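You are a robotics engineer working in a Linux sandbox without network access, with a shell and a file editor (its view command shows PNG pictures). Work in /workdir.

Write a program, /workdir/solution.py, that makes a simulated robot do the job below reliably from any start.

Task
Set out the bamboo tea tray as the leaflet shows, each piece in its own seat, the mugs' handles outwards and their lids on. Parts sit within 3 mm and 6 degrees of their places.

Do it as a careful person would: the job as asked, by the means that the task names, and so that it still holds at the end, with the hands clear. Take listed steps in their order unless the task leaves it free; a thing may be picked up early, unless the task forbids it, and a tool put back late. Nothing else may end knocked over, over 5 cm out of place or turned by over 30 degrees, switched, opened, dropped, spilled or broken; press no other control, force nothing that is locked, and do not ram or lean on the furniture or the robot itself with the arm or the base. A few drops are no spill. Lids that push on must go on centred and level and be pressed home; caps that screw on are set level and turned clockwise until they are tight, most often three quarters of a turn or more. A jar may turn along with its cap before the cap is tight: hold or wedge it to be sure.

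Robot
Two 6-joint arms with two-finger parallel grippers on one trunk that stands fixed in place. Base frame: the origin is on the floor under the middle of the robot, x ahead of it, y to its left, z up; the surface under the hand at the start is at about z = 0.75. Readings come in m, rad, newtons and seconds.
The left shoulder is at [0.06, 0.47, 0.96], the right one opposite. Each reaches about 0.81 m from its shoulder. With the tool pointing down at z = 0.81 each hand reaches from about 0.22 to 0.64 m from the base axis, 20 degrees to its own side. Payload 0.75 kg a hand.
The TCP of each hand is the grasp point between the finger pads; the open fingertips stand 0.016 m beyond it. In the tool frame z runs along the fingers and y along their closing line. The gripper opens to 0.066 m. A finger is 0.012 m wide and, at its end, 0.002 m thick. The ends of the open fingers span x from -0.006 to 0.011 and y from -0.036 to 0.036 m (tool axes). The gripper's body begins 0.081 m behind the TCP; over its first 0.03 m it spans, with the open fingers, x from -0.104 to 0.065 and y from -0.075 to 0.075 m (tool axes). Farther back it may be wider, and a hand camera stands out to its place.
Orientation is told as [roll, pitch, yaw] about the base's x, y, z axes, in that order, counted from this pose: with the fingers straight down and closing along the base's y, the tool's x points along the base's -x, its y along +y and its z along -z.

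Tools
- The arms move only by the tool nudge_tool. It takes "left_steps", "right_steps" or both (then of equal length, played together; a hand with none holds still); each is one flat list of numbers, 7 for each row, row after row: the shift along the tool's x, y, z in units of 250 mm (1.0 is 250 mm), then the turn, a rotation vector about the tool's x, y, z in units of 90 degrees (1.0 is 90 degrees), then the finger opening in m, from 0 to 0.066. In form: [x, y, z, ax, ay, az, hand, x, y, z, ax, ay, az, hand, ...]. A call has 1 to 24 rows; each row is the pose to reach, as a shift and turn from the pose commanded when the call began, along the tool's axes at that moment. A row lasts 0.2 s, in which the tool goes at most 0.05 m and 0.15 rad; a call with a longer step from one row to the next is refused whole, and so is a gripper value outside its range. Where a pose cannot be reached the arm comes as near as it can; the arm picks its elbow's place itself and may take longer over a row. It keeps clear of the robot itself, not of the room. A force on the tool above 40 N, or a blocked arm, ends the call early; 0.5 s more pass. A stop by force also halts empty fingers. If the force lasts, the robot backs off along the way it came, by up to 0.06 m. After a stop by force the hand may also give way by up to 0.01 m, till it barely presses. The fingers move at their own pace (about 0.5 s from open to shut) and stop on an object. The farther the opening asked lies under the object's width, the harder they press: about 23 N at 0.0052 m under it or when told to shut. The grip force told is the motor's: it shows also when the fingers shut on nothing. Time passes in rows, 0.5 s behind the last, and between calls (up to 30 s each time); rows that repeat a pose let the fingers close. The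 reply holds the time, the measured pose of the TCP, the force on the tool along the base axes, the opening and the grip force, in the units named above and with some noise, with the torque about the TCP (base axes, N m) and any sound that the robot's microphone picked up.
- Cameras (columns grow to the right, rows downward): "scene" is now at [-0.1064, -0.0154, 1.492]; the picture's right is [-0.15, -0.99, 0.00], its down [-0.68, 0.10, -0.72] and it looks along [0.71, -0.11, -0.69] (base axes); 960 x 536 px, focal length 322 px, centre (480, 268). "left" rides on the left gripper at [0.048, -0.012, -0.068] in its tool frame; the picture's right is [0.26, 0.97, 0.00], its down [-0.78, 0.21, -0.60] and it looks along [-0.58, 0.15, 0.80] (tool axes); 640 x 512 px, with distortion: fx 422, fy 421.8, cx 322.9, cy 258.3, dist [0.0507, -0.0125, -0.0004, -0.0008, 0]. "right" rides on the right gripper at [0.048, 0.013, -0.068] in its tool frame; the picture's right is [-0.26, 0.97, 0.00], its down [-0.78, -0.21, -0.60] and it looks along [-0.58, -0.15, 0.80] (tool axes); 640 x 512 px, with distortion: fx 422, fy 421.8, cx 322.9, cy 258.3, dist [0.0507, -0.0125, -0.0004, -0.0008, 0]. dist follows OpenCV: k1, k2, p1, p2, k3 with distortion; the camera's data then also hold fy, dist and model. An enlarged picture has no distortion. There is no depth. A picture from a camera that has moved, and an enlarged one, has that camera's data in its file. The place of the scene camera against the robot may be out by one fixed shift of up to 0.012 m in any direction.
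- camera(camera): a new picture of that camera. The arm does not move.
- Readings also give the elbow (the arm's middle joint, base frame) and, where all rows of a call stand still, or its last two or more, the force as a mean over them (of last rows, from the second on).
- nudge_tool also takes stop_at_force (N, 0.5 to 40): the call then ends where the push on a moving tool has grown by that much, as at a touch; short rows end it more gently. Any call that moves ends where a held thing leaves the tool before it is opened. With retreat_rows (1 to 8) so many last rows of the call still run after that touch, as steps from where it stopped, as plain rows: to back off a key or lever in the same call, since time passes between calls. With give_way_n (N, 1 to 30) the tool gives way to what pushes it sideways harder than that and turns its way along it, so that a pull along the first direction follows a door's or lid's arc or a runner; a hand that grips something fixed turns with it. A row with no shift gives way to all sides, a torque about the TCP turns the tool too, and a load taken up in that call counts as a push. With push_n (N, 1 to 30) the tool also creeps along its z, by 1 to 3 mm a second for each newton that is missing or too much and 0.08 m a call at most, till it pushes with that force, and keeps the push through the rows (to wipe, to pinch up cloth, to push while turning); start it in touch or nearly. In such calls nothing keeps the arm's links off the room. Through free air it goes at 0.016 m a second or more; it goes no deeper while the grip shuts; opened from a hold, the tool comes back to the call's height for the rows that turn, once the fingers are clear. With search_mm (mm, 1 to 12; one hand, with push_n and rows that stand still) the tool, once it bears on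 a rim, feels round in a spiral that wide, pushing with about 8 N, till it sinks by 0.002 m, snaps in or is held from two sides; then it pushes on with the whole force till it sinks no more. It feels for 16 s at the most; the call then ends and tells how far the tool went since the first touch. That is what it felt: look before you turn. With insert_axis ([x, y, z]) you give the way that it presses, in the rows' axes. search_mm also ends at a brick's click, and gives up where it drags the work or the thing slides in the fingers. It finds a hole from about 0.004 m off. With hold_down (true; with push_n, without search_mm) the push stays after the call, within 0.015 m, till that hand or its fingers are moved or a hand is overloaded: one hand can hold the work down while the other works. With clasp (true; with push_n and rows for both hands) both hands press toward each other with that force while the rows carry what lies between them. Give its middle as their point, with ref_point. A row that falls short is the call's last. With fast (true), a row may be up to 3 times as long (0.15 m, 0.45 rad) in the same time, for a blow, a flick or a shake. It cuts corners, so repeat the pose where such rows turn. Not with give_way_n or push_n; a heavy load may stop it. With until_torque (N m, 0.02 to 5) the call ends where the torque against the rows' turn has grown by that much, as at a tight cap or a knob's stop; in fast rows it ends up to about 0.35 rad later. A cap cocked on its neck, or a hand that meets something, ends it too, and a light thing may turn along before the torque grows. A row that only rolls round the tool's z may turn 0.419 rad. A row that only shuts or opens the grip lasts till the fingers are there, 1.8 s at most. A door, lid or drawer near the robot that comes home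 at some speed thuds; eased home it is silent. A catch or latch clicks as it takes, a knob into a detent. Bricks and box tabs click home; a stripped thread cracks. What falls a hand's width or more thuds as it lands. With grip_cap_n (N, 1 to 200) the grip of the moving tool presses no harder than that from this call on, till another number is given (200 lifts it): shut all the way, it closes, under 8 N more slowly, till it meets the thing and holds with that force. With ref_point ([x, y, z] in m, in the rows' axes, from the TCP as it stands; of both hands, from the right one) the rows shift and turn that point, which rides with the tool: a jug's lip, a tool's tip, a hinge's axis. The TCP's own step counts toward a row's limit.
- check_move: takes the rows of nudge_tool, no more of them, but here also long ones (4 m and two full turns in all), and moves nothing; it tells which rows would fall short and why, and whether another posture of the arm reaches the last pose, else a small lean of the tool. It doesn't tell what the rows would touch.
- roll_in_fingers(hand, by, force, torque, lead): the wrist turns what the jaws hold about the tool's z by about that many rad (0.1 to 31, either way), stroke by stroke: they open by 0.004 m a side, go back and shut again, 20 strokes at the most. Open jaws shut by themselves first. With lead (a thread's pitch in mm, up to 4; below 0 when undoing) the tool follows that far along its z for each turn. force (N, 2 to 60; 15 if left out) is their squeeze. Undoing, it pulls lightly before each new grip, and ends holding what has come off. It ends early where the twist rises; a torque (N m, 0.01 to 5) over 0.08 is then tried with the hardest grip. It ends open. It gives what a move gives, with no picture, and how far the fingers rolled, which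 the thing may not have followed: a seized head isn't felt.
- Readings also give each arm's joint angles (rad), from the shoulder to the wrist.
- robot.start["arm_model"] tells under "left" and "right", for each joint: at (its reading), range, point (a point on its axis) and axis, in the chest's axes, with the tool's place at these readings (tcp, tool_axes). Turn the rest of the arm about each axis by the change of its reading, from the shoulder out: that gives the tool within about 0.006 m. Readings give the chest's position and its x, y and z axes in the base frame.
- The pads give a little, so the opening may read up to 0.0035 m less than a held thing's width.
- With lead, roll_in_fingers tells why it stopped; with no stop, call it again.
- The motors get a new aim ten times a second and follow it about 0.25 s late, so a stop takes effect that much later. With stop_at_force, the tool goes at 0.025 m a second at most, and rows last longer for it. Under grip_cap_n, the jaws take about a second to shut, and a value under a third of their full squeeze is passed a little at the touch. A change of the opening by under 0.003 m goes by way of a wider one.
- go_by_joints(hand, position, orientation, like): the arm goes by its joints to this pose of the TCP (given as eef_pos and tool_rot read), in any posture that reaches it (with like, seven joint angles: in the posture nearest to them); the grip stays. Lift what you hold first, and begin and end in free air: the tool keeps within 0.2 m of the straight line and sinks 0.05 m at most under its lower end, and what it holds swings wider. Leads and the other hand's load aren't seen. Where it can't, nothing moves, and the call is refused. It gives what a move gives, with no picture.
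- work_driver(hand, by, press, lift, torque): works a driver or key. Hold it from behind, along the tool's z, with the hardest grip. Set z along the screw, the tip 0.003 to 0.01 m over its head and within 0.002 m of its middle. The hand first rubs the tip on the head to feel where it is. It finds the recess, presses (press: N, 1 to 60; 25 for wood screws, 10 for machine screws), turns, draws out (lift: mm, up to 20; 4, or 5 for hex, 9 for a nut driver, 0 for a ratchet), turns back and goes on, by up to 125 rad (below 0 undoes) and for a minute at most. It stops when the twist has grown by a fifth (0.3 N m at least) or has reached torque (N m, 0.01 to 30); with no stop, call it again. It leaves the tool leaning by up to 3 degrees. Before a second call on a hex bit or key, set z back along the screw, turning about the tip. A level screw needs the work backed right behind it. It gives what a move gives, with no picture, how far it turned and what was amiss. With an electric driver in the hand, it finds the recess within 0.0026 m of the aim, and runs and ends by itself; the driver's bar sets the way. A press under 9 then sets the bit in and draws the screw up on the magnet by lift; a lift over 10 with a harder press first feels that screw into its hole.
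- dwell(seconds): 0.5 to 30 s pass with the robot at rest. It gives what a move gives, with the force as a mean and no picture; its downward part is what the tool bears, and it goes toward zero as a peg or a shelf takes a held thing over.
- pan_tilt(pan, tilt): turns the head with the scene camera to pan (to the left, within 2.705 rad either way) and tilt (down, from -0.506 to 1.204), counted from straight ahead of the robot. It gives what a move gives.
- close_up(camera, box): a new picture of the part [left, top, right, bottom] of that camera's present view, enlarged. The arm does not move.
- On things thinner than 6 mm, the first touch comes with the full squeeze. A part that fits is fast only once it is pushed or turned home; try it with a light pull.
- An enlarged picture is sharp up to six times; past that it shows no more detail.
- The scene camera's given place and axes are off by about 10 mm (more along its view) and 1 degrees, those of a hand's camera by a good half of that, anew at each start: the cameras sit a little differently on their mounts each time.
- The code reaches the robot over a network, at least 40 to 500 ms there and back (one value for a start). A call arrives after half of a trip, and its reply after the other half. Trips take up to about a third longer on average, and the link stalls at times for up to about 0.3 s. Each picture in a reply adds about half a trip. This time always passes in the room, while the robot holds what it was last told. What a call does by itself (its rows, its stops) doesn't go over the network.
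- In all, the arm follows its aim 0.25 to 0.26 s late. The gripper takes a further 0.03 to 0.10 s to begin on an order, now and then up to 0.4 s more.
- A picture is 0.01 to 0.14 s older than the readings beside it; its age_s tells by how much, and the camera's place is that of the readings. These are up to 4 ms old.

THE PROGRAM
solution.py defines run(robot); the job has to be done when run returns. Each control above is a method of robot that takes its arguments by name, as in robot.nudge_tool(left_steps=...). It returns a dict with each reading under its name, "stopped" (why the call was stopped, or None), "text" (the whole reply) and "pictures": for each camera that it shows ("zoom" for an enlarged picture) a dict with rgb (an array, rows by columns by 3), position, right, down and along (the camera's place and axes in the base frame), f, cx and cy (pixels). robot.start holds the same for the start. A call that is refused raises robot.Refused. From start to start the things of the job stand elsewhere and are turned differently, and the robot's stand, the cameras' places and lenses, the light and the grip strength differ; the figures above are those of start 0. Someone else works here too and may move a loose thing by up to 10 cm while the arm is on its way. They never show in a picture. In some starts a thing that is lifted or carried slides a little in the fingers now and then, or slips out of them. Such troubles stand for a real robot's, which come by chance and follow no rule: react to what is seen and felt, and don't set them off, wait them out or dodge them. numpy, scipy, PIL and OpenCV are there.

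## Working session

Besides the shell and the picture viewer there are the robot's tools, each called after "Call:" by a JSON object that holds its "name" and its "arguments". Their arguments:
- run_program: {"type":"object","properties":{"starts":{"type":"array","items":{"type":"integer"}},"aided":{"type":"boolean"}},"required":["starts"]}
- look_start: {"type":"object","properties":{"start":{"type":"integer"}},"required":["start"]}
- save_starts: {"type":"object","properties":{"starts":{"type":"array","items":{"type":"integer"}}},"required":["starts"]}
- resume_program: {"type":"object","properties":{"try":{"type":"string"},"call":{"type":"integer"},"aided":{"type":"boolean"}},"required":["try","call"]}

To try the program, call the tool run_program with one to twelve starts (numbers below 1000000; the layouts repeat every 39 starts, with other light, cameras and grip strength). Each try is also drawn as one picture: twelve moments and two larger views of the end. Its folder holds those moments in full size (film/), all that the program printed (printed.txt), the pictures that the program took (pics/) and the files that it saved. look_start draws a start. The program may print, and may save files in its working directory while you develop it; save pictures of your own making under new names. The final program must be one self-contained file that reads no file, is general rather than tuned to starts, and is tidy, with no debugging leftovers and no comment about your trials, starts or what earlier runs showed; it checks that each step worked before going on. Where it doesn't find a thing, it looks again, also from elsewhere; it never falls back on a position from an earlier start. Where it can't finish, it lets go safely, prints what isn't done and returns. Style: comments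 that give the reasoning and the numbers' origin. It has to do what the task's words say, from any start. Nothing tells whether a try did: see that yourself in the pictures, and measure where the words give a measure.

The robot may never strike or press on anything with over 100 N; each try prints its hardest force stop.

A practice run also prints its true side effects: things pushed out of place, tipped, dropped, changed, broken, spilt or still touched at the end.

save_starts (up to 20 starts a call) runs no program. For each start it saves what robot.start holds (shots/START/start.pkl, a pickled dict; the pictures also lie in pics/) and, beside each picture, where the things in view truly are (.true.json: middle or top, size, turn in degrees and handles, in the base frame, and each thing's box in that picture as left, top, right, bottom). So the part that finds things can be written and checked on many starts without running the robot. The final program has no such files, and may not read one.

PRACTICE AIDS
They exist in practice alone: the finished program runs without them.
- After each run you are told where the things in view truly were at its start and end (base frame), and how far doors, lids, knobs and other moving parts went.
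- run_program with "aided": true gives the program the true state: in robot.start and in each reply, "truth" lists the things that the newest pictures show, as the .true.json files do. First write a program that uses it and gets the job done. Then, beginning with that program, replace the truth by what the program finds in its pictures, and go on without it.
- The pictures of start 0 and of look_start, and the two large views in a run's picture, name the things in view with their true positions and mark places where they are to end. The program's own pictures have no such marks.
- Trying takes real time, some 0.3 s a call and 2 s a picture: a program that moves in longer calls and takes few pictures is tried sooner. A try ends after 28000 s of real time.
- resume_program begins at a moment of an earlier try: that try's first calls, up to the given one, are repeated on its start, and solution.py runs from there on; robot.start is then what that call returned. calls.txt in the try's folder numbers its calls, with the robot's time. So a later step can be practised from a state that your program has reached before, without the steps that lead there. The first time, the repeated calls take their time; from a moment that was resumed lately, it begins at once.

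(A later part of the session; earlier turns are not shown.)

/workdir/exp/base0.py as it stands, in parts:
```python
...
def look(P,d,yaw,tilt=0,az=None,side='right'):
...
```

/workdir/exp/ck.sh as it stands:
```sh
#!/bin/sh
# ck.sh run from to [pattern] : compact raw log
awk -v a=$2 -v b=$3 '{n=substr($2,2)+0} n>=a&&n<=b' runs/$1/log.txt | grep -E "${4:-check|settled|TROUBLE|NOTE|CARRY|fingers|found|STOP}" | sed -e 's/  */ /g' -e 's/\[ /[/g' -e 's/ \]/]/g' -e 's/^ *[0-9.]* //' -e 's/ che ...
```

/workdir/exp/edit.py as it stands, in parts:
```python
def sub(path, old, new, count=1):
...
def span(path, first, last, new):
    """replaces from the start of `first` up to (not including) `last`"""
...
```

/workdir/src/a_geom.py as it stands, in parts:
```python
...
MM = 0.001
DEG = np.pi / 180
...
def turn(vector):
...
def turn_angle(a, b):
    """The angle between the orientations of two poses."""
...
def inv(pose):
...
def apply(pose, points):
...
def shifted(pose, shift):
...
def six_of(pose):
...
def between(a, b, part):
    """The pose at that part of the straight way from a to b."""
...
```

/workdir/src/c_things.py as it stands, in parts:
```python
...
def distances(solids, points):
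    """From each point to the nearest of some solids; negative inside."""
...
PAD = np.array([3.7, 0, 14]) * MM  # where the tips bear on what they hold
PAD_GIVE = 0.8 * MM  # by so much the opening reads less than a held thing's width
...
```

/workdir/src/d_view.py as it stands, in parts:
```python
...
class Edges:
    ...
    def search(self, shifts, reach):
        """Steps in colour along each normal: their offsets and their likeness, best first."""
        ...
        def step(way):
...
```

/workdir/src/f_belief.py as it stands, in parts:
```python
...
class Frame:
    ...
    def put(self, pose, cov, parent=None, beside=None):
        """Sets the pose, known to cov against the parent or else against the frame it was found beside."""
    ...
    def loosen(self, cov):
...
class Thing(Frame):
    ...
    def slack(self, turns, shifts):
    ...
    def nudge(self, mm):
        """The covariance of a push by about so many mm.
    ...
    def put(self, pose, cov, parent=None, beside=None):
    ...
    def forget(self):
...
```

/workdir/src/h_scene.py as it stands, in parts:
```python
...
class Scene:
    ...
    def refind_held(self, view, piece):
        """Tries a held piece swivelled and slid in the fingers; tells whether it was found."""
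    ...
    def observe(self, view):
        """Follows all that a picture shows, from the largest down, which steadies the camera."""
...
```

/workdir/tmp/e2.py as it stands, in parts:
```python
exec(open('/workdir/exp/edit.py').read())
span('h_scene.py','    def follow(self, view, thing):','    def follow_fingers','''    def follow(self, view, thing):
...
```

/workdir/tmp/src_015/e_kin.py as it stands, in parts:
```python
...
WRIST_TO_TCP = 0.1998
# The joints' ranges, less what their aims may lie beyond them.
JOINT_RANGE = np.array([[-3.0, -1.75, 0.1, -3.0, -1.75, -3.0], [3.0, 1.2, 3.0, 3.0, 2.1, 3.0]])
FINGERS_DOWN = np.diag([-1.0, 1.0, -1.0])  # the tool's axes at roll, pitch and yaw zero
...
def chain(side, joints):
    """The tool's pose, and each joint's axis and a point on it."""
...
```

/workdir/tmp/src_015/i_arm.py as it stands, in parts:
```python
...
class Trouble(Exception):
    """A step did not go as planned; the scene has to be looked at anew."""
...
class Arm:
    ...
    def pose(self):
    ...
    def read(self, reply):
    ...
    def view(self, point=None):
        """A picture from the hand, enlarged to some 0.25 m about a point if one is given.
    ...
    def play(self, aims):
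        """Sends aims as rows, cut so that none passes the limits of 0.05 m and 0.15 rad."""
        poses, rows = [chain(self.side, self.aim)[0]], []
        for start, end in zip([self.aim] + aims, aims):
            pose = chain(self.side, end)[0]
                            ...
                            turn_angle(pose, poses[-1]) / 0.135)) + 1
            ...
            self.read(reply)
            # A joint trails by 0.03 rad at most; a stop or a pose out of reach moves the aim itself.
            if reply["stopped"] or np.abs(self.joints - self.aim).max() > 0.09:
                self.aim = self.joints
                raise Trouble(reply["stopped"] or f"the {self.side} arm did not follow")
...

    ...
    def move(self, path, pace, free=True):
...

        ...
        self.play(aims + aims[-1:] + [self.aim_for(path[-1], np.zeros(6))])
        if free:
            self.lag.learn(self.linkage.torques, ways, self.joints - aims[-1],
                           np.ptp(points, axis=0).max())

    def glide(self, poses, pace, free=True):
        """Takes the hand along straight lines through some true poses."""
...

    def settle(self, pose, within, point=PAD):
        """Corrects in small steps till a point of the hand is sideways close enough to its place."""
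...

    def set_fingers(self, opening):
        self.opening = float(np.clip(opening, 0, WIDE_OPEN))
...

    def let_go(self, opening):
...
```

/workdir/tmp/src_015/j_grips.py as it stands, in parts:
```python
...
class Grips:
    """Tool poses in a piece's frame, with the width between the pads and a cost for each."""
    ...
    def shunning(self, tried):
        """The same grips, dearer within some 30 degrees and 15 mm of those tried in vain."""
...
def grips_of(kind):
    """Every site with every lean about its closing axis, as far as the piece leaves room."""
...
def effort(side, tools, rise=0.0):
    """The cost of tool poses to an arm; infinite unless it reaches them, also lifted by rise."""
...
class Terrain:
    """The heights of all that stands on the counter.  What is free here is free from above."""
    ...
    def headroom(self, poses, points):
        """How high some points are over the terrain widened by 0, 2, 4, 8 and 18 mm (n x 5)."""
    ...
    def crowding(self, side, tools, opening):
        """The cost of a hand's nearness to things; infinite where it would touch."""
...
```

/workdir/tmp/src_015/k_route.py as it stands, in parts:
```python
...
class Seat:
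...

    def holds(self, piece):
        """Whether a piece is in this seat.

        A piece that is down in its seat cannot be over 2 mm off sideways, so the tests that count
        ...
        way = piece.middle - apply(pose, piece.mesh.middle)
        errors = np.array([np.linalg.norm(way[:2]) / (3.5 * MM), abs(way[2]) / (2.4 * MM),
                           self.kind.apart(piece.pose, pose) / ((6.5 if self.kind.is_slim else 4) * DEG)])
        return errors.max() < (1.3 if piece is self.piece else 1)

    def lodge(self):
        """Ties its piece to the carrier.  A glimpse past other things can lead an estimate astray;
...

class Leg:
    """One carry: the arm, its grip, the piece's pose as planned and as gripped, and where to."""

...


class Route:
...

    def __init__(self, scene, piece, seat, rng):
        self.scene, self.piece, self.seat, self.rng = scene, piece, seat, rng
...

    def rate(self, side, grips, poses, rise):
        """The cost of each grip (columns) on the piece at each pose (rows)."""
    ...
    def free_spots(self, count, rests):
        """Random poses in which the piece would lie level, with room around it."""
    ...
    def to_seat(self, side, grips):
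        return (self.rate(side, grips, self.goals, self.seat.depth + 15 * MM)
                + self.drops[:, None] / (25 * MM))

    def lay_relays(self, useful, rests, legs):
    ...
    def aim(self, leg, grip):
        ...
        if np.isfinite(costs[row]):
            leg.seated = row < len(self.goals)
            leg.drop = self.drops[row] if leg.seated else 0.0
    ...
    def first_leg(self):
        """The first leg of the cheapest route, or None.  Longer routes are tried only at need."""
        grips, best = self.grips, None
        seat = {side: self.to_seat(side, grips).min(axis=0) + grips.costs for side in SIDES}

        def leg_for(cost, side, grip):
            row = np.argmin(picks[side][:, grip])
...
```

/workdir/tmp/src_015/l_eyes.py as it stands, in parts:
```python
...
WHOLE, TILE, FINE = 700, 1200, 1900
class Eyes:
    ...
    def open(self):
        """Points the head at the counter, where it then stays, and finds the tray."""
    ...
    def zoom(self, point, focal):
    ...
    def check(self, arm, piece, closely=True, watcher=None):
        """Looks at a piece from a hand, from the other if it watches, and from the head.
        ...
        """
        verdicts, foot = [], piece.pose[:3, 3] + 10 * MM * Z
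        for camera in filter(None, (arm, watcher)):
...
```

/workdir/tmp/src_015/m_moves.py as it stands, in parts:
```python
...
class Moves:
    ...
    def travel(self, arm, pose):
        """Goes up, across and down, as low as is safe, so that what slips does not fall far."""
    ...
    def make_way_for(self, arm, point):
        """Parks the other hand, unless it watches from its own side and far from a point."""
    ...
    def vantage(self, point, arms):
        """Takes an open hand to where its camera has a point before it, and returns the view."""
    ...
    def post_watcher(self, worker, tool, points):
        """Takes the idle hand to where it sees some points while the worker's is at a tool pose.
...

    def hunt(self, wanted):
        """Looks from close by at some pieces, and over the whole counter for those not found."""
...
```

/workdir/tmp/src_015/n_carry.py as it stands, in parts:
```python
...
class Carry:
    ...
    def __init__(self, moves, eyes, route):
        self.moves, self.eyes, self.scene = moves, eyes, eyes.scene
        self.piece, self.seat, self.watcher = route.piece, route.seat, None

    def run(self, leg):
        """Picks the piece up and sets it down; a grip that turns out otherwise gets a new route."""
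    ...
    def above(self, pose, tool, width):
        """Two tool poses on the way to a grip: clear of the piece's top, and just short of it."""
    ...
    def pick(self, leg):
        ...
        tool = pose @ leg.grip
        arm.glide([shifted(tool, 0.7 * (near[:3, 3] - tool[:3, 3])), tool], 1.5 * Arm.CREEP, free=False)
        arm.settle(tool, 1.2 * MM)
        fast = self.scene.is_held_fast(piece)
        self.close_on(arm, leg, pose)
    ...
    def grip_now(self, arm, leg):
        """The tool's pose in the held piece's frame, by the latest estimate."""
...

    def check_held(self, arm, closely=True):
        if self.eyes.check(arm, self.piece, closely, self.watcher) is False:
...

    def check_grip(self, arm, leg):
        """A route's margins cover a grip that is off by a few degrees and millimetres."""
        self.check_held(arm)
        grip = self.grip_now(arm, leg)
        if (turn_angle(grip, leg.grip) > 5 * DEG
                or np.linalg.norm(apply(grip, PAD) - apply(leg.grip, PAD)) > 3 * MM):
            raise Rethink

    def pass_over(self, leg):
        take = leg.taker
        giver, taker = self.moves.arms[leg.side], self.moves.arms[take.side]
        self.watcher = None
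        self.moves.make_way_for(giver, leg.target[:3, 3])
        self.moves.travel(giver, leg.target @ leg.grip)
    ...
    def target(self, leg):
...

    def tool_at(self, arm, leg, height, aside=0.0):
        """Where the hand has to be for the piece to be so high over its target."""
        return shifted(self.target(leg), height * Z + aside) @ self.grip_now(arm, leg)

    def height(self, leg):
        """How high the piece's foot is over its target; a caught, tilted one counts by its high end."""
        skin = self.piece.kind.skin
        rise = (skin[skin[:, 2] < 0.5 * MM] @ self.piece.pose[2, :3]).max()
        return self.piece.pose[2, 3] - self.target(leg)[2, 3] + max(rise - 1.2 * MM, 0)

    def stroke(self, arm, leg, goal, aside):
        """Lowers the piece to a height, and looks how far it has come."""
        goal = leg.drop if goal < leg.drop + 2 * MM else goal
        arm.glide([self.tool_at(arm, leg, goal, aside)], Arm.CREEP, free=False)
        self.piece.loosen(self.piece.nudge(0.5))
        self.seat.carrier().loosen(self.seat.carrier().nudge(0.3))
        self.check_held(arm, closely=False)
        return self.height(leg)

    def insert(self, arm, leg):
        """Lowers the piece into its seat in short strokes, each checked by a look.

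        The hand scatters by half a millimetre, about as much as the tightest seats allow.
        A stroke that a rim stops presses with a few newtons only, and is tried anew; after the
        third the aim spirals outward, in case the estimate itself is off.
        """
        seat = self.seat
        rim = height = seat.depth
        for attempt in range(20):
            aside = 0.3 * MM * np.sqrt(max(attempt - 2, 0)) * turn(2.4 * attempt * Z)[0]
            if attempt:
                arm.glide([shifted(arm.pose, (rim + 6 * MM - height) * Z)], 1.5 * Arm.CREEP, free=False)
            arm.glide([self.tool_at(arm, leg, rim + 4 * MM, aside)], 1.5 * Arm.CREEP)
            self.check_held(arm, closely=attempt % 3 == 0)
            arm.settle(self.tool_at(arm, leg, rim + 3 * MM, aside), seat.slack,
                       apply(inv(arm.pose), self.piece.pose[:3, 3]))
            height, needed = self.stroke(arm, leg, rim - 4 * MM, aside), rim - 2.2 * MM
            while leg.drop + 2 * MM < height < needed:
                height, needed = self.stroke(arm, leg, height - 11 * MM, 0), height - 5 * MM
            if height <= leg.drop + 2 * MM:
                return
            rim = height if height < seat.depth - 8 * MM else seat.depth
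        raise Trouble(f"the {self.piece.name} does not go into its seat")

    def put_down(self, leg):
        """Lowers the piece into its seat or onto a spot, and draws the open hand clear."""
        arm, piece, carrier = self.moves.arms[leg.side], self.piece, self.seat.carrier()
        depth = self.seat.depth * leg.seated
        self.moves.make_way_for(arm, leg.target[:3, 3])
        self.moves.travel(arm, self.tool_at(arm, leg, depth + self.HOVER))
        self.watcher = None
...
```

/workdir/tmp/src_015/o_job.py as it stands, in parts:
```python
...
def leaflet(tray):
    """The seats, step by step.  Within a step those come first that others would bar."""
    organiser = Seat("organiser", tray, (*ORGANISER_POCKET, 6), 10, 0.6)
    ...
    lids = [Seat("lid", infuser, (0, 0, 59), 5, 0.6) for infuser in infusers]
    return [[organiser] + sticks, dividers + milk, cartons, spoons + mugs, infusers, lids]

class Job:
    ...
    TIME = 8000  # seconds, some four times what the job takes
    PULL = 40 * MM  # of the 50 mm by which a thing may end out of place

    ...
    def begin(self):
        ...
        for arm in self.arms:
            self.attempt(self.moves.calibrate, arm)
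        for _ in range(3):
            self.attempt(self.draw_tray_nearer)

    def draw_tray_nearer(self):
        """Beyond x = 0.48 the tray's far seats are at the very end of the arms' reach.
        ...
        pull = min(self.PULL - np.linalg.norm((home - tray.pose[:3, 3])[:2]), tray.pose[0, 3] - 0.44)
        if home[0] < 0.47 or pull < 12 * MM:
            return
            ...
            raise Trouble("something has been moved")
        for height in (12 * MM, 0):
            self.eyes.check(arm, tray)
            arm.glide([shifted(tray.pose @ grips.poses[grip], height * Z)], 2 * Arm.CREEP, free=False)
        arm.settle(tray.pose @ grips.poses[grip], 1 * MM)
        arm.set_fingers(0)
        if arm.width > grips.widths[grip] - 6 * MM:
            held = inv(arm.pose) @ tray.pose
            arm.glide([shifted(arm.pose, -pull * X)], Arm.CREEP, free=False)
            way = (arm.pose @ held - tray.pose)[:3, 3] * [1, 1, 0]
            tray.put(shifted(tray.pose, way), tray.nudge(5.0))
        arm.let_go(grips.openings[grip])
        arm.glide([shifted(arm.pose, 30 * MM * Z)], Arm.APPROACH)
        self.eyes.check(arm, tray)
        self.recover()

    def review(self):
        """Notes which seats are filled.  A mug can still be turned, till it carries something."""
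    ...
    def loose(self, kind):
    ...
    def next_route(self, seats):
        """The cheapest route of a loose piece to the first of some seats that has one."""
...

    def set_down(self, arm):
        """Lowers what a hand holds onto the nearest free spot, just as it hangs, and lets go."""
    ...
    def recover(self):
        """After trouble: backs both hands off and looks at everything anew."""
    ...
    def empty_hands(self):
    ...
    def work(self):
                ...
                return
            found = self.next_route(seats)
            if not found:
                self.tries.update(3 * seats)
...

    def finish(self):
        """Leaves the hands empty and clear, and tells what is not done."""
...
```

```bash
cd /workdir && python3 exp/ov.py 015_start14 0.8 0 1060 834; grep -n "1060\|c10[56][0-9] " runs/015_start14/log.txt | cut -c1-200 | head -8; W=200 sh exp/sum.sh 015_start5 | head -60
```

```text
1451:1854.1 c1053   see 1051_zoom tra:0.93 lefmat:0.92 rigmat:0.87 org:0.65 mug:0.80 spo:0.96 spo:0.96 mug:0.94 inf:0.43! sugsti:0.92 sugsti:0.86 cofsti:0.72 cofsti:0.77 inf:0.81 grecar:0.81 yelcar:0.
1452:1854.1 c1053   see 1052_zoom lefmat:0.94 tra:0.94 mug:0.95 spo:0.96 sugsti:0.87 sugsti:0.84 cofsti:0.70 cofsti:0.73 inf:0.79 redcar:0.81 org:0.67 lid:0.85 div:0.66 yelcar:0.80
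1453:1854.1 c1053   see 1053_zoom rigmat:0.91 tra:0.92 mug:0.80 spo:0.96 inf:0.43! grecar:0.82 org:0.68 lid:0.83 div:0.69 mil:0.95 mil:0.95 yelcar:0.85
1454:1854.1 c1053   see 1051_zoom tra:0.93 lefmat:0.92 rigmat:0.87 org:0.64 mug:0.81 spo:0.96 spo:0.96 mug:0.94 inf:0.43! sugsti:0.85 sugsti:0.85 cofsti:0.72 cofsti:0.74 inf:0.81 redcar:0.82 grecar:0.
1455:1854.1 c1053   see 1052_zoom lefmat:0.94 tra:0.94 mug:0.95 spo:0.96 sugsti:0.85 sugsti:0.85 cofsti:0.67 cofsti:0.72 inf:0.80 redcar:0.82 org:0.64 lid:0.85 div:0.66 yelcar:0.75
1456:1854.1 c1053   see 1053_zoom rigmat:0.91 tra:0.92 mug:0.80 spo:0.96 inf:0.44! grecar:0.82 org:0.69 lid:0.84 div:0.69 mil:0.95 mil:0.95 yelcar:0.84
1457:1854.1 c1054 SURVEY missing [] cpu 3
1458:1854.1 c1054 NOTE votes org+5 cof+5 cof+5 sug+5 sug+4 div+3 div+2 mil+4 mil+5 red+6 yel+7 gre+5 spo+7 spo+5 mug+4 mug+0 inf+1 inf+0 lid+4 lid+0

c62 tray [-27 8 0]
c62 tray [-27 8 0]
c62 tray [-27 8 0]
c62 organiser [685 -230 777] R12 w4 31>40 HAND L0 w4 38>40
c68 TROUBLE in move the Rarm did not follow
c69 TROUBLE in move the Rarm did not follow
c78 organiser [686 -230 777] R12 w4 31>40 HAND L0 w4 38>40 (..2)
c94 organiser [686 -230 777] R12 w4 31>40 HAND L0 w4 38>40 (..23)
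c245 coffee stick [449 -301 800] R5 w12 20>40 HAND L0 w12 30>50
c254 STOPPED stopped in row 6 (Rhand): the force on the tool passed its limit at 41 N (the readings are from after the stop); the commanded pose is now the measured one
c254 TROUBLE in move stopped in row 6 (Rhand): the force on the tool passed its limit at 41 N (the readings are from after the stop); the commanded pose is now the measured one
c261 coffee stick [451 -201 800] R5 w12 20>40 HAND L0 w12 30>50 @1p
c328 coffee stick [449 -301 800] R5 w12 50>40 HAND L0 w12 40>30 @2p
c408 sugar stick [452 -151 801] tilt 1 L1 w12 50>50 @1p
c449 sugar stick [450 -251 800] R5 w12 50>40 HAND L0 w12 30>20 @1p
c510 milk [444 -355 768] tilt 22 R0 w39 18>40 @2p
c557 plan NO ROUTE ['milk']
c571 plan NO ROUTE ['milk'] (..2)
c599 spoon [670 406 770] tilt 5 L4 w5 11>10 @1p
c633 spoon [465 374 770] tilt 139 L11 w5 39>60 HAND R0 w7 70>40 relay [451 38 766]
c639 rethink in pick 
c639 mug [700 329 800] L1 w5 30>30 @2p
c684 mug [713 505 800] L2 w5 30>30 @1p
c715 plan NO ROUTE ['spoon']
c728 plan NO ROUTE ['spoon'] (..2)
c755 infuser [401 210 782] L0 w56 30>30 @1p
c798 infuser [604 552 782] L0 w56 0>0 @1p
c839 lid [455 536 770] tilt 17 L0 w16 14>30 @1p
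c870 lid [411 105 764] L0 w16 0>0 @1p
c922 votes org+0 cof+3 cof+2 sug+5 sug+2 div+0 div+0 mil+0 mil+6 red+0 yel+0 gre+0 spo+6 spo+0 mug+5 mug+2 inf+2 inf+3 lid+5 lid+3
c922 plan NO ROUTE ['organiser']
c929 plan NO ROUTE ['organiser'] (..10)
c1054 votes org+0 cof+2 cof+1 sug+4 sug+1 div+0 div+0 mil+0 mil+5 red+0 yel+0 gre+0 spo+5 spo+0 mug+5 mug+5 inf+3 inf+3 lid+6 lid+4 (..12)
c1183 votes org+0 cof+4 cof+3 sug+5 sug+2 div+0 div+0 mil+0 mil+5 red+0 yel+0 gre+0 spo+5 spo+0 mug+3 mug+3 inf+2 inf+2 lid+5 lid+4
c1183 END
```

View /workdir/tmp/a.png

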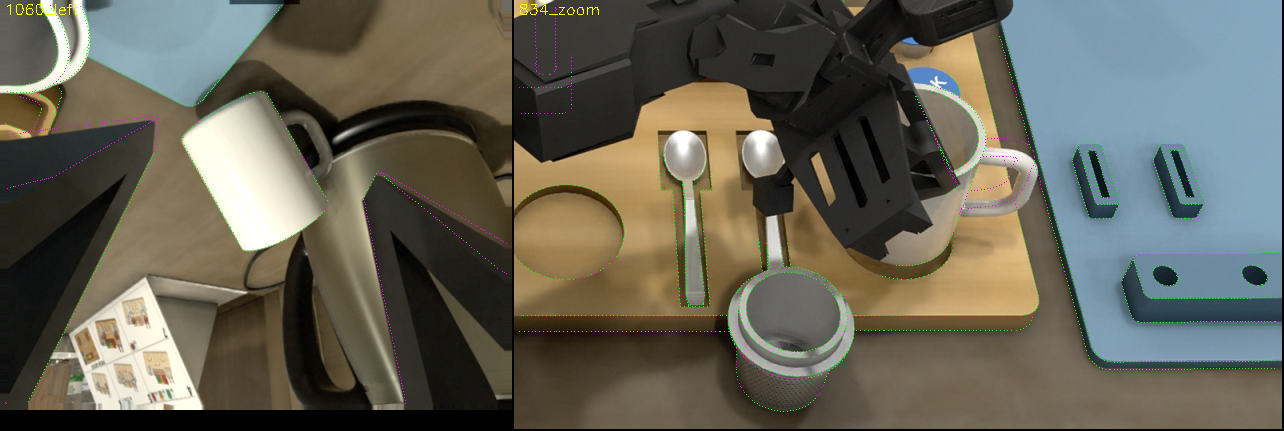

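```bash
cd /workdir && cat > tmp/e3.py <<'E'
exec(open('/workdir/exp/edit.py').read())
# ---- arm
sub('e_kin.py','''# The joints' ranges, less what their aims may lie beyond them.
JOINT_RANGE = np.array([[-3.0, -1.75, 0.1, -3.0, -1.75, -3.0], [3.0, 1.2, 3.0, 3.0, 2.1, 3.0]])''',
'''# The joints' ranges, a little narrowed: a row beyond them would change the aim in an untold way.
JOINT_RANGE = np.array([[-3.05, -1.8, 0.1, -3.05, -1.8, -3.05], [3.05, 1.21, 3.0, 3.05, 2.15, 3.05]])''')
sub('i_arm.py','''        poses, rows = [chain(self.side, self.aim)[0]], []
        for start''','''        poses, rows, aims = [chain(self.side, self.aim)[0]], [], list(np.clip(aims, *JOINT_RANGE))
        for start''')
sub('i_arm.py','''            # A joint trails by 0.03 rad at most; a stop or a pose out of reach moves the aim itself.
            if reply["stopped"] or np.abs(self.joints - self.aim).max() > 0.09:
''','''            # The hand trails by some 20 mm at most; a stop or a pose out of reach moves the aim itself.
            trail = six_of(inv(chain(self.side, self.aim)[0]) @ chain(self.side, self.joints)[0])
            if reply["stopped"] or np.linalg.norm(trail / np.repeat([0.2, 45 * MM], 3)) > 1:
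''')
span('i_arm.py','    def settle(self','    def set_fingers','''    def settle(self, pose, within, point=PAD, rounds=4):
        """Corrects in small steps till a point of the hand is sideways close enough to its place."""
        for _ in range(rounds):
            miss = self.miss(pose, point)
            if np.linalg.norm(miss[:2]) > within or abs(miss[2]) > 1.3 * MM:
                self.glide([pose], self.APPROACH)

    def reach_in(self, near, pose):
        """Brings the open fingers about a thing, without pressing on if one lands on it."""
        self.settle(near, 1.2 * MM, rounds=2)
        self.glide([pose], 1.5 * self.CREEP, free=False)
        if np.linalg.norm(self.miss(pose)) > 6 * MM:
            raise Trouble(f"the {self.side} hand was held up")
        self.settle(pose, 1.2 * MM, rounds=2)

''')
# ---- eyes
span('l_eyes.py','        verdicts, foot = []',None,'''        scene, foot = self.scene, piece.pose[:3, 3] + 10 * MM * Z
        verdicts, views = [], []
        for camera in filter(None, (arm, watcher)):
            views.append(camera.view(None if camera is arm else foot))
            verdicts.append(scene.observe(views[-1]).get(piece))
        if closely or not any(verdicts):
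            views.append(self.zoom(foot, FINE))
            verdicts.append(scene.observe(views[-1]).get(piece))
        if any(verdicts) or False not in verdicts:
            return any(verdicts) or None
        return arm.held is piece and any(scene.refind_held(view, piece) for view in views)
''')
E
python3 tmp/e3.py; W=220 sh exp/ck.sh 015_start5 62 72 "."; W=220 sh exp/ck.sh 015_start18 1 1390 "refind_held|TROUBLE" | head -20
```

```text
c62 SURVEY missing [] cpu 2
c62 NOTE tray [-27.3 8.5 0.1]
c62 NOTE tray [-27.3 8.5 0.1]
c62 NOTE tray [-27.3 8.5 0.1]
c62 SEATED ....................
c62 plan cpu 0.8 
c62 CARRY organiser [685.9 -230.4 777.9] tilt 0 seat [75. -3. 6.] right cost 12.3 w4 pad[-0.9 -75. 30.4] lean 31>40 HAND left cost 0.0 w4 pad[-1.2 -75. 30.6] lean 38>40 seat drop 0 cpu 39
c62 pick
c65 move r pace 30.0 miss [-2.2 -1.9 -16.8] dq [-0.7 5.9 33.9 -1.4 -13.2 3.9] F [-4. -2.5 1.2] w 14.4
c66 glance True [] cpu 0.4
c67 see 67_right org:0.84 tra:0.67 rigmat:1.00 grecar:0.90
c67 refind organiser True cpu 0.5
c68 TROUBLE in move the right arm did not follow
c68 RECOVER
c69 TROUBLE in move the right arm did not follow
c70 move r pace 10.0 miss [-0.4 -0.2 0.6] dq [0. 1. -5. 0.3 6. -1.6] F [5.1 2.7 -2.1] w 14.4
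c608 NOTE refind_held yellow carton True
c614 NOTE refind_held yellow carton True
c617 TROUBLE in move the right arm did not follow
c660 TROUBLE in put_down the organiser is not where it was
c677 TROUBLE in put_down the organiser is not where it was
c720 TROUBLE in put_down the organiser is not where it was
c736 TROUBLE in put_down the organiser is not where it was
c778 TROUBLE in put_down the organiser is not where it was
c795 TROUBLE in put_down the organiser is not where it was
c839 TROUBLE in put_down the organiser is not where it was
c855 TROUBLE in put_down the organiser is not where it was
c893 TROUBLE in put_down the organiser is not where it was
c910 TROUBLE in put_down the organiser is not where it was
c949 TROUBLE in put_down the organiser is not where it was
c966 TROUBLE in put_down the organiser is not where it was
c990 TROUBLE in put_down the organiser is not where it was
c1028 NOTE refind_held green carton True
c1034 TROUBLE in put_down the organiser is not where it was
c1055 TROUBLE in put_down the organiser is not where it was
c1132 TROUBLE in put_down the organiser is not where it was
```

```bash
cd /workdir && W=220 sh exp/ck.sh 015_start5 245 256 "."; grep -h "move . pace 10.0" runs/015_start*/log.txt | python3 -c "
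import sys,re,numpy as np
A=np.array([[float(x) for x in re.search(r'miss \[([^]]*)\]',l).group(1).split()] for l in sys.stdin])
print(len(A),np.percentile(np.hypot(A[:,0],A[:,1]),[50,90,97,99]),np.percentile(abs(A[:,2]),[50,90,97,99]))"
```

```text
c245 SURVEY missing [] cpu 2
c245 plan cpu 4.8 
c245 CARRY coffee stick [449.7 -301.8 800.8] tilt 0 seat [95. 108. 17.] right cost 5.1 w12 pad[0. 0.1 72.7] lean 20>40 HAND left cost 0.0 w12 pad[0. 0.2 41.8] lean 30>50 seat drop 0 cpu 98
c245 pick
c246 move r pace 30.0 miss [-1.2 -1. 6.2] dq [-5.8 -27.1 22.9 9.7 -13.2 -6.5] F [6.7 1.9 0.] w 22.3
c247 glance True [] cpu 0.4
c248 see 248_right rigmat:0.79 sugsti:0.76 cofsti:0.68 mil:0.85 mil:0.98 yelcar:0.97 redcar:0.90
c248 refind coffee stick True cpu 0.3
c249 move r pace 10.0 miss [2.3 -2.4 -2.4] dq [-10.1 -2.6 10.4 6. -19.9 -1.3] F [-7.4 -2.3 4.9] w 22.3
c250 see 250_right rigmat:0.82 sugsti:0.75 cofsti:0.61 mil:0.81 mil:0.97 yelcar:0.88 redcar:0.89
c250 T 0.61 
c251 move r pace 3.8 miss [0.7 -13.6 -18.1] dq [-23.2 22.8 26.7 -12.2 -31.3 -9.1] F [-0.1 5.3 24.8] w 21.5
c252 move r pace 10.0 miss [1. -11.5 -17.9] dq [-20.1 24.6 22.1 -10.1 -31. -3.9] F [-0.5 4.9 22.6] w 21.6
c253 move r pace 10.0 miss [0.9 -9.9 -18.] dq [-18.1 26.1 19.8 -7.1 -31.1 -6.] F [-12.1 -1.7 20.2] w 21.6
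c254 STOPPED stopped in row 6 (right hand): the force on the tool passed its limit at 41 N (the readings are from after the stop); the commanded pose is now the measured one
c254 TEXT stops so far: 1, the hardest at 41 N | stopped in row 6 (right hand): the force on the tool passed its limit at 41 N (the readings are from after the stop); the commanded pose is now the measured one
c254 TROUBLE in move stopped in row 6 (right hand): the force on the tool passed its limit at 41 N (the readings are from after the stop); the commanded pose is now the measured one
c254 RECOVER
c255 TEXT stops so far: 1, the hardest at 41 N
c255 move r pace 10.0 miss [-3.7 -2.3 -6.5] dq [-4.2 8. 14.3 5.7 1.6 -8.2] F [3.8 1.7 1.7] w 22.3
c256 TEXT stops so far: 1, the hardest at 41 N
c256 move r pace 30.0 miss [0.8 0. 0.1] dq [9.6 5. -3.6 -8.6 2.3 13.3] F [-3. 0.4 -4.9] w 22.3
1055 [0.92195445 1.7691806  2.37697286 3.29219225] [ 1.     2.9    5.152 10.676]
```

```bash
cd /workdir && python3 exp/ov.py 015_start5 1 0 248 250; grep -E "^ *(24[6-9]|25[0-4]) " runs/015_start5/calls.txt; W=220 sh exp/ck.sh 015_start5 257 275 "see|CARRY|move|fing" | cut -c1-200
```

```text
246 506.3 s nudge_tool
247 506.4 s close_up
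248 507.0 s camera
249 509.7 s nudge_tool
250 509.8 s camera
251 513.0 s nudge_tool
252 515.1 s nudge_tool
253 517.2 s nudge_tool
254 518.9 s nudge_tool
c260 see 258_zoom tra:0.97 rigmat:0.93 lefmat:0.74 org:0.89 spo:0.95 mug:0.95 spo:0.91 inf:0.93 sugsti:0.88 cofsti:0.92 sugsti:0.83 mug:0.97 redcar:0.82 grecar:0.83 lid:0.71 div:0.89 div:0.76 yelcar:0
c260 see 259_zoom lefmat:0.78 tra:0.97 spo:0.96 mug:0.96 mug:0.92 spo:0.89 inf:0.93 inf:0.80 lid:0.72 lid:0.93
c260 see 260_zoom rigmat:0.93 tra:0.98 org:0.89 sugsti:0.92 cofsti:0.93 sugsti:0.80 cofsti:0.90 yelcar:0.92 redcar:0.78 grecar:0.82 div:0.87 div:0.76 mil:0.91 mil:0.85 lid:0.77
c260 see 258_zoom tra:0.97 rigmat:0.92 lefmat:0.74 org:0.90 spo:0.95 mug:0.96 spo:0.91 inf:0.94 sugsti:0.88 cofsti:0.97 sugsti:0.83 mug:0.97 redcar:0.82 grecar:0.83 lid:0.71 div:0.89 div:0.76 yelcar:0
c260 see 259_zoom lefmat:0.78 tra:0.97 spo:0.96 mug:0.96 mug:0.92 spo:0.89 inf:0.93 inf:0.80 lid:0.72 lid:0.93
c260 see 260_zoom rigmat:0.93 tra:0.98 org:0.89 cofsti:0.93 sugsti:0.92 cofsti:0.88 sugsti:0.81 yelcar:0.92 redcar:0.78 grecar:0.82 div:0.87 div:0.78 mil:0.91 mil:0.85 lid:0.77
c261 CARRY coffee stick [451. -201.4 800.7] tilt 0 seat [95. 108. 17.] right cost 5.1 w12 pad[0. 0.1 72.7] lean 20>40 HAND left cost 0.0 w12 pad[0. 0.2 41.8] lean 30>50 seat drop 0 cpu 104
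c262 move r pace 30.0 miss [-1.9 0.6 8.7] dq [1.2 -29.2 22.9 4.6 -7.4 -7.2] F [8.2 4.4 0.] w 22.3
c264 see 264_right rigmat:0.88 sugsti:0.84 cofsti:0.75 sugsti:0.86 cofsti:0.84 div:0.83 div:0.66 redcar:0.77 mil:0.79 grecar:0.98
c265 move r pace 10.0 miss [3. 2.3 10.4] dq [-0. -20.8 -2.5 1.4 -3.1 1.4] F [-3.2 -2.8 -1.7] w 22.3
c266 see 266_right rigmat:0.75 cofsti:0.88 sugsti:0.87 cofsti:0.79 div:0.72 div:0.83
c267 move r pace 3.8 miss [2.8 2.1 7.8] dq [-2. -17.3 0.5 5.3 -6.4 4.4] F [-4. -3.2 -1.5] w 22.3
c268 move r pace 10.0 miss [1.6 -1.6 4.] dq [-8.9 -11. 6. 9.8 -2.5 -3.] F [3.1 1.3 -0.1] w 22.3
c269 move r pace 10.0 miss [3.4 -0.1 5.6] dq [-7.4 -10.9 -2.3 7.8 -3. 6.2] F [-5.4 -3. -1.5] w 22.3
c270 move r pace 10.0 miss [-0.6 -2.5 0.7] dq [-5.4 -7.6 13. 4. -2.8 -7.7] F [7.3 5.3 0.9] w 22.3
c271 move r pace 10.0 miss [0.1 -1.9 -0.4] dq [-6. -4. 9.6 5.9 -5.1 0.8] F [-9.7 -6.1 -0.8] w 22.3
c272 fingers r asked 0.0 read 10.7
c273 move r pace 5.0 miss [-1. -0.4 -0.7] dq [-1.5 -3.2 9.2 4.5 -4. -6.4] F [6.6 4.2 1.3] w 10.7
c275 move r pace 30.0 miss [3.1 1.9 13.4] dq [-0.9 -19.8 -2.6 3.3 -4.5 6.3] F [0.2 -1. -2.1] w 10.7
```

View /workdir/tmp/a.png

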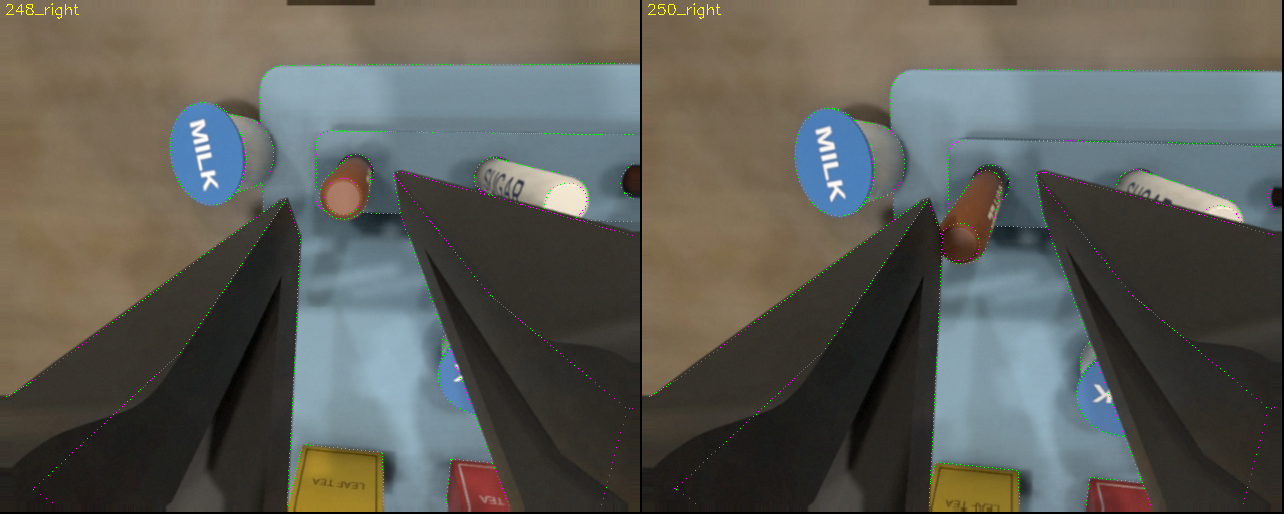

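```bash
cd /workdir && cat > tmp/e4.py <<'E'
exec(open('/workdir/exp/edit.py').read())
sub('e_kin.py','[[-3.05, -1.8, 0.1, -3.05','[[-3.05, -1.8, 0.22, -3.05')
sub('i_arm.py','''        if free:
            self.lag.learn''','''        if free and np.array_equal(np.clip(aims[-1], *JOINT_RANGE), aims[-1]):
            self.lag.learn''')
# ---- routes
sub('k_route.py','''        errors = np.array([np.linalg.norm(way[:2]) / (3.5 * MM), abs(way[2]) / (2.4 * MM),
''','''        errors = np.array([np.linalg.norm(way[:2]) / (3.5 * MM), way[2] / (2.4 * MM), -way[2] / (6 * MM),
''')
sub('k_route.py','''    def holds(self, piece):
        """Whether a piece is in this seat.
''','''    def goals(self, route):
        """The poses in which a piece may be let go, their drops and their costs; none if something lies there."""
        likes, middle = self.kind.likes(), self.kind.mesh.middle
        core = middle + (self.kind.skin - middle) * [0.8, 0.8, 1]
        barred = route.terrain.headroom(shifted(self.pose(), self.depth * Z)[None], core)[0, 0] < -4 * MM
        drops = np.repeat(self.drops, len(likes))
        return (shifted(np.tile(self.pose() @ likes, (len(self.drops), 1, 1)), drops[:, None] * Z), drops,
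                drops / (25 * MM) + (np.inf if barred else 0))

    def holds(self, piece):
        """Whether a piece is in this seat.
''')
sub('k_route.py','''class Leg:
''','''class Aside:
    """Stands in for a seat where a piece only has to get out of the way: off the tray, and far from a point."""

    depth = 0.0

    def __init__(self, point):
        self.point = point

    def goals(self, route):
        spots, costs = route.free_spots(400 if route.kind.spins else 80, route.kind.rests[:1])
        kept = ((np.linalg.norm(spots[:, :2, 3] - self.point[:2], axis=1) > 0.17)
                & (distances(route.scene.tray.kind.solids, apply(inv(route.scene.tray.pose), spots[:, :3, 3]))
                   > 20 * MM))
        spots = (spots[kept][:100, None] @ route.likes).reshape(-1, 4, 4)
        return spots, np.zeros(len(spots)), np.repeat(costs[kept][:100], len(route.likes))

    @staticmethod
    def holds(piece):
        return False


class Leg:
''')
span('k_route.py','    def __init__(self, scene, piece, seat, rng):','    def rate(self','''    def __init__(self, scene, piece, seat, rng, without=()):
        self.scene, self.piece, self.seat, self.rng = scene, piece, seat, rng
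        self.kind, self.grips = piece.kind, grips_of(piece.kind).shunning(piece.tried_grips)
        self.holder = next((arm for arm in scene.arms if arm.held is piece), None)
        if self.holder:  # its present grip comes first, and is the only one to start with
            self.grips = Grips([inv(piece.pose) @ self.holder.pose, *self.grips.poses],
                               [self.holder.width + PAD_GIVE, *self.grips.widths], [0, *self.grips.costs])
        self.terrain = Terrain(scene, [piece, *without])
        self.likes = self.kind.likes()
        self.goals, self.drops, self.goal_costs = seat.goals(self)
        self.spots, self.spot_costs = np.zeros((0, 4, 4)), np.zeros(0)

''')
sub('k_route.py','''        return (self.rate(side, grips, self.goals, self.seat.depth + 15 * MM)
                + self.drops[:, None] / (25 * MM))
''','''        return self.rate(side, grips, self.goals, self.seat.depth + 15 * MM) + self.goal_costs[:, None]
''')
sub('k_route.py','leg.seated = row < len(self.goals)','leg.seated = row < len(self.goals) and isinstance(self.seat, Seat)')
sub('k_route.py','''        grips, best = self.grips, None
        seat = {''','''        grips, best = self.grips, None
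        if not np.isfinite(self.goal_costs).any():
            return None
        seat = {''')
# ---- carry
sub('n_carry.py','''        self.piece, self.seat, self.watcher = route.piece, route.seat, None
''','''        self.piece, self.seat, self.watcher = route.piece, route.seat, None
        self.inside = False  # whether the piece may be between its seat's walls
''')
sub('n_carry.py','''        arm.glide([shifted(tool, 0.7 * (near[:3, 3] - tool[:3, 3])), tool], 1.5 * Arm.CREEP, free=False)
        arm.settle(tool, 1.2 * MM)
''','''        arm.reach_in(self.above(pose, tool, leg.width)[1], tool)
''')
span('n_carry.py','    def check_held(self','    def pass_over','''    def check_grip(self, arm, leg):
        """A route's margins cover a grip that is off by a few degrees and millimetres."""
        if self.eyes.check(arm, self.piece, True, self.watcher) is False:
            raise Trouble(f"the {self.piece.name} is not in the {arm.side} hand as thought")
        grip = self.grip_now(arm, leg)
        if (turn_angle(grip, leg.grip) > 5 * DEG
                or np.linalg.norm(apply(grip, PAD) - apply(leg.grip, PAD)) > 3 * MM):
            tool = self.tool_at(arm, leg, leg.drop)[None]
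            if leg.taker or np.isinf(effort(arm.side, tool, self.seat.depth + 15 * MM)
                                     + Terrain(self.scene, [self.piece]).crowding(arm.side, tool, leg.opening)):
                raise Rethink

''')
span('n_carry.py','    def tool_at(self','    def height(self','''    def tool_at(self, arm, leg, height, aside=0.0):
        """Where the hand has to be for the piece to be so high over its target.

        Between a seat's walls little of it shows, and a turn would lever the seat up.  So
        there a look may shift it by 1.5 mm and turn it by 1.5 degrees at most.
        """
        pose, grip = shifted(self.target(leg), height * Z + aside), self.grip_now(arm, leg)
        if self.inside:
            now = arm.pose @ inv(grip)
            way = pose[:3, 3] - now[:3, 3]
            excess = max(np.linalg.norm(way[:2]) / (1.5 * MM), turn_angle(now, pose) / (1.5 * DEG), 1)
            pose = between(shifted(now, way[2] * Z), pose, 1 / excess)
        return pose @ grip

''')
span('n_carry.py','    def stroke(self',None,'''    def stroke(self, arm, leg, goal, aside):
        """Lowers the piece to a height, and looks how far it has come; else the hand's place tells."""
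        goal = leg.drop if goal < leg.drop + 2 * MM else goal
        arm.glide([self.tool_at(arm, leg, goal, aside)], Arm.CREEP, free=False)
        self.inside = self.piece.lodged = True
        self.piece.loosen(self.piece.nudge(0.5))
        self.seat.carrier().loosen(self.seat.carrier().nudge(0.3))
        self.eyes.check(arm, self.piece, False, self.watcher)
        return self.height(leg)

    def insert(self, arm, leg):
        """Lowers the piece into its seat in short strokes, each checked by a look.

        The hand scatters by half a millimetre, about as much as the tightest seats allow.
        A stroke that a rim stops presses with a few newtons only, and is tried anew; after the
        third the aim spirals outward, in case the estimate itself is off.
        """
        seat, piece = self.seat, self.piece
        rim = height = seat.depth
        for attempt in range(20):
            aside = 0.3 * MM * np.sqrt(max(attempt - 2, 0)) * turn(2.4 * attempt * Z)[0]
            if attempt:
                arm.glide([shifted(arm.pose, max(rim + 6 * MM - height, 0) * Z)], 1.5 * Arm.CREEP, free=False)
                self.inside = piece.lodged = rim < seat.depth
            arm.glide([self.tool_at(arm, leg, rim + 4 * MM, aside)], 1.5 * Arm.CREEP, free=not self.inside)
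            if attempt % 6 == 5:
                self.check_grip(arm, leg)
            else:
                self.eyes.check(arm, piece, attempt % 3 == 0, self.watcher)
            arm.settle(self.tool_at(arm, leg, rim + 3 * MM, aside), seat.slack,
                       apply(inv(arm.pose), piece.pose[:3, 3]), 2 if self.inside else 4)
            height, needed = self.stroke(arm, leg, rim - 4 * MM, aside), rim - 2.2 * MM
            while leg.drop + 2 * MM < height < needed:
                height, needed = self.stroke(arm, leg, height - 11 * MM, 0), height - 5 * MM
            if height <= leg.drop + 2 * MM:
                return
            # A piece that is stopped farther down is tried from there, and every third time from the top.
            rim = height if height < seat.depth - 8 * MM and attempt % 3 != 1 else seat.depth
        raise Trouble(f"the {piece.name} does not go into its seat")

    def put_down(self, leg):
        """Lowers the piece into its seat or onto a spot, and draws the open hand clear."""
        arm, piece = self.moves.arms[leg.side], self.piece
        carrier, depth = (self.seat.carrier(), self.seat.depth) if leg.seated else (None, 0.0)
        self.moves.make_way_for(arm, leg.target[:3, 3])
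        self.moves.travel(arm, self.tool_at(arm, leg, depth + self.HOVER))
        self.watcher = None
        if leg.seated:
            lower = piece.kind.skin[piece.kind.skin[:, 2] < 14 * MM]
            self.watcher = self.moves.post_watcher(
                arm, self.tool_at(arm, leg, depth),
                apply(shifted(leg.target, (depth + 2 * MM) * Z), lower[::len(lower) // 16 + 1]))
        self.check_grip(arm, leg)
        if not leg.seated:
            arm.glide([self.tool_at(arm, leg, height) for height in (8 * MM, 0)], Arm.CREEP, free=False)
        elif carrier.misses > 1:
            raise Trouble(f"the {carrier.name} is not where it was")
        else:
            self.insert(arm, leg)
        pose = shifted(piece.pose, (self.target(leg)[2, 3] - piece.pose[2, 3]) * Z)
        arm.let_go(leg.opening)
        piece.put(pose, piece.slack(2 * DEG, np.array([1.2, 1.2, 1.2 + 0.3 * leg.drop / MM]) * MM),
                  carrier, arm.linkage)
        arm.glide(self.above(pose, arm.pose, leg.width)[::-1], Arm.APPROACH, free=False)
        if self.eyes.check(arm, piece, True, self.watcher) is False and not self.moves.look_for(piece):
            piece.forget()
            raise Trouble(f"the {piece.name} did not stay where it was put")
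        if not leg.seated:
            piece.tried_grips.clear()
''')
sub('m_moves.py','''    def hunt(self, wanted):''','''    def look_for(self, piece):
        """Whether any of a few looks from other sides finds a piece where it is thought to be."""
        views = (self.vantage(piece.middle, self.scene.arms) for _ in range(3))
        return any(view and self.scene.observe(view).get(piece) for view in views)

    def hunt(self, wanted):''')
# ---- job
sub('o_job.py','''    """The seats, step by step.  Within a step those come first that others would bar."""''','''    """The seats in the leaflet's order.  Within its steps those come first that others would bar."""''')
sub('o_job.py','[[organiser] + sticks, dividers + milk, cartons, spoons + mugs, infusers, lids]','[[organiser], sticks, dividers, milk, cartons, spoons, mugs, infusers, lids]')
sub('o_job.py','PULL = 40 * MM  # of','PULL = 42 * MM  # of')
sub('o_job.py','''            self.attempt(self.moves.calibrate, arm)
        for _ in range(3):
''','''            self.attempt(self.moves.calibrate, arm)
        self.scene.home = self.scene.tray.pose[:3, 3].copy()  # the hands have told where it truly is
        self.recover()
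        for _ in range(3):
''')
sub('o_job.py','if home[0] < 0.47 or pull < 12 * MM:','if home[0] < 0.47 or pull < 8 * MM:')
span('o_job.py','        for height in (12 * MM, 0):','        arm.let_go(grips','''        self.eyes.check(arm, tray)
        arm.glide([shifted(tray.pose @ grips.poses[grip], 12 * MM * Z)], Arm.APPROACH)
        self.eyes.check(arm, tray)
        tool = tray.pose @ grips.poses[grip]
        arm.reach_in(shifted(tool, 10 * MM * Z), tool)
        arm.set_fingers(0)
        if arm.width > grips.widths[grip] - 6 * MM:
            start = arm.pose
            arm.glide([shifted(start, -pull * X)], Arm.CREEP, free=False)
            # The tray's friction holds the hand back by some millimetres; they are asked for once more.
            behind = np.clip(pull + (arm.pose - start)[0, 3], 0, 8 * MM)
            arm.glide([shifted(start, -(pull + 0.7 * behind) * X)], Arm.CREEP, free=False)
            tray.local = shifted(tray.local, (arm.pose - start)[:3, 3] * [1, 1, 0])
            tray.loosen(tray.nudge(5.0))
''')
sub('o_job.py','''    def set_down(self, arm):''','''    def clearing_route(self, seats):
        """The route aside of a piece that bars another's way; that of a later step may leave its seat."""
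        scene = self.scene
        kept = [seat.piece for seat in self.seats[:self.seats.index(seats[-1])]]
        for seat, piece in ((seat, piece) for seat in seats for piece in self.loose(seat.kind) if piece.known):
            ends = np.array([piece.middle, seat.pose()[:3, 3]])
            gaps = {other: distances(other.kind.solids, apply(inv(other.pose), ends)).min()
                    for other in scene.pieces
                    if other.known and other is not piece and other not in kept and not other.kind.is_slim}
            near = sorted((other for other in gaps if gaps[other] < 0.13), key=gaps.get)
            if not near or not Route(scene, piece, seat, self.rng, near).first_leg():
                continue
            for other in near[::-1]:  # those stay that do no harm
                fewer = [each for each in near if each is not other]
                if fewer and Route(scene, piece, seat, self.rng, fewer).first_leg():
                    near = fewer
            for other in sorted(near, key=lambda each: -each.middle[2]):
                route = Route(scene, other, Aside(piece.middle), self.rng)
                leg = route.first_leg()
                if leg:
                    return route, leg
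        return None

    def set_down(self, arm):''')
span('o_job.py','            found = self.next_route(seats)\n','    def finish(self)','''            empty = not any(arm.held for arm in self.arms)
            if empty and any(seat.carrier().misses > 1 for seat in seats):
                self.tries.update(seats)
                if self.attempt(self.inspect) and not all(seat.carrier() for seat in seats):
                    continue
            found = self.next_route(seats)
            if not found and empty and self.tries[seats[0]] >= 3:  # not before a look from close by
                found = self.clearing_route(seats)
            if not found:
                self.tries.update(3 * seats)
                self.empty_hands()
                self.attempt(self.moves.hunt, [piece for seat in seats for piece in self.loose(seat.kind)])
                continue
            route, leg = found
            self.tries[route.seat if route.seat in seats else seats[0]] += 1
            for seat in self.seats:
                if seat.piece is route.piece:
                    seat.piece = None
            if not self.attempt(Carry(self.moves, self.eyes, route).run, leg):
                route.piece.tried_grips.append(leg.grip)
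                if route.holder:  # twice in trouble with the same hold
                    self.empty_hands()

    def inspect(self):
        """Looks over the tray from all sides, and gives up the pieces that most looks miss in their seats."""
        votes, filled = collections.Counter(), [seat for seat in self.seats if seat.piece]
        for x, y in ((70, 127), (75, 30), (75, -35), (60, -128), (-62, -96), (-50, 0), (-62, 96)):
            view = self.moves.vantage(apply(self.scene.tray.pose, np.array([x, y, 40]) * MM), self.arms)
            if view:
                for seat in filled:
                    seat.piece.misses = 0
                    seat.piece.loosen(seat.piece.nudge(1.0))
                verdicts = self.scene.observe(view)
                for seat in filled:
                    if verdicts.get(seat.piece) or seat.piece.misses:
                        votes[seat] += 1 if verdicts[seat.piece] and seat.holds(seat.piece) else -1
                        seat.lodge()
        for seat in filled:
            if votes[seat] < -1:
                for piece in self.scene.pieces:
                    if piece.parent is seat.piece:
                        piece.put(piece.pose, piece.nudge(2.0), beside=self.scene.tray)
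                seat.piece.forget()
                seat.piece = None
        self.recover()
        self.review()
        return votes

''')
E
python3 tmp/e4.py; sed -n '/def review/,/def loose/p' src/o_job.py
```

```text
    def review(self):
        """Notes which seats are filled.  A mug can still be turned, till it carries something."""
        for seat in self.seats:
            piece = seat.piece
            loaded = any(other.piece for other in self.seats if other.base is seat)
            if not (piece and piece.lodged and seat.carrier() and (piece.name != "mug" or loaded)):
                seat.piece = next(filter(seat.holds, self.scene.pieces), None)
                if piece:
                    piece.lodged = False
            if seat.piece:
                seat.lodge()

    def loose(self, kind):
```

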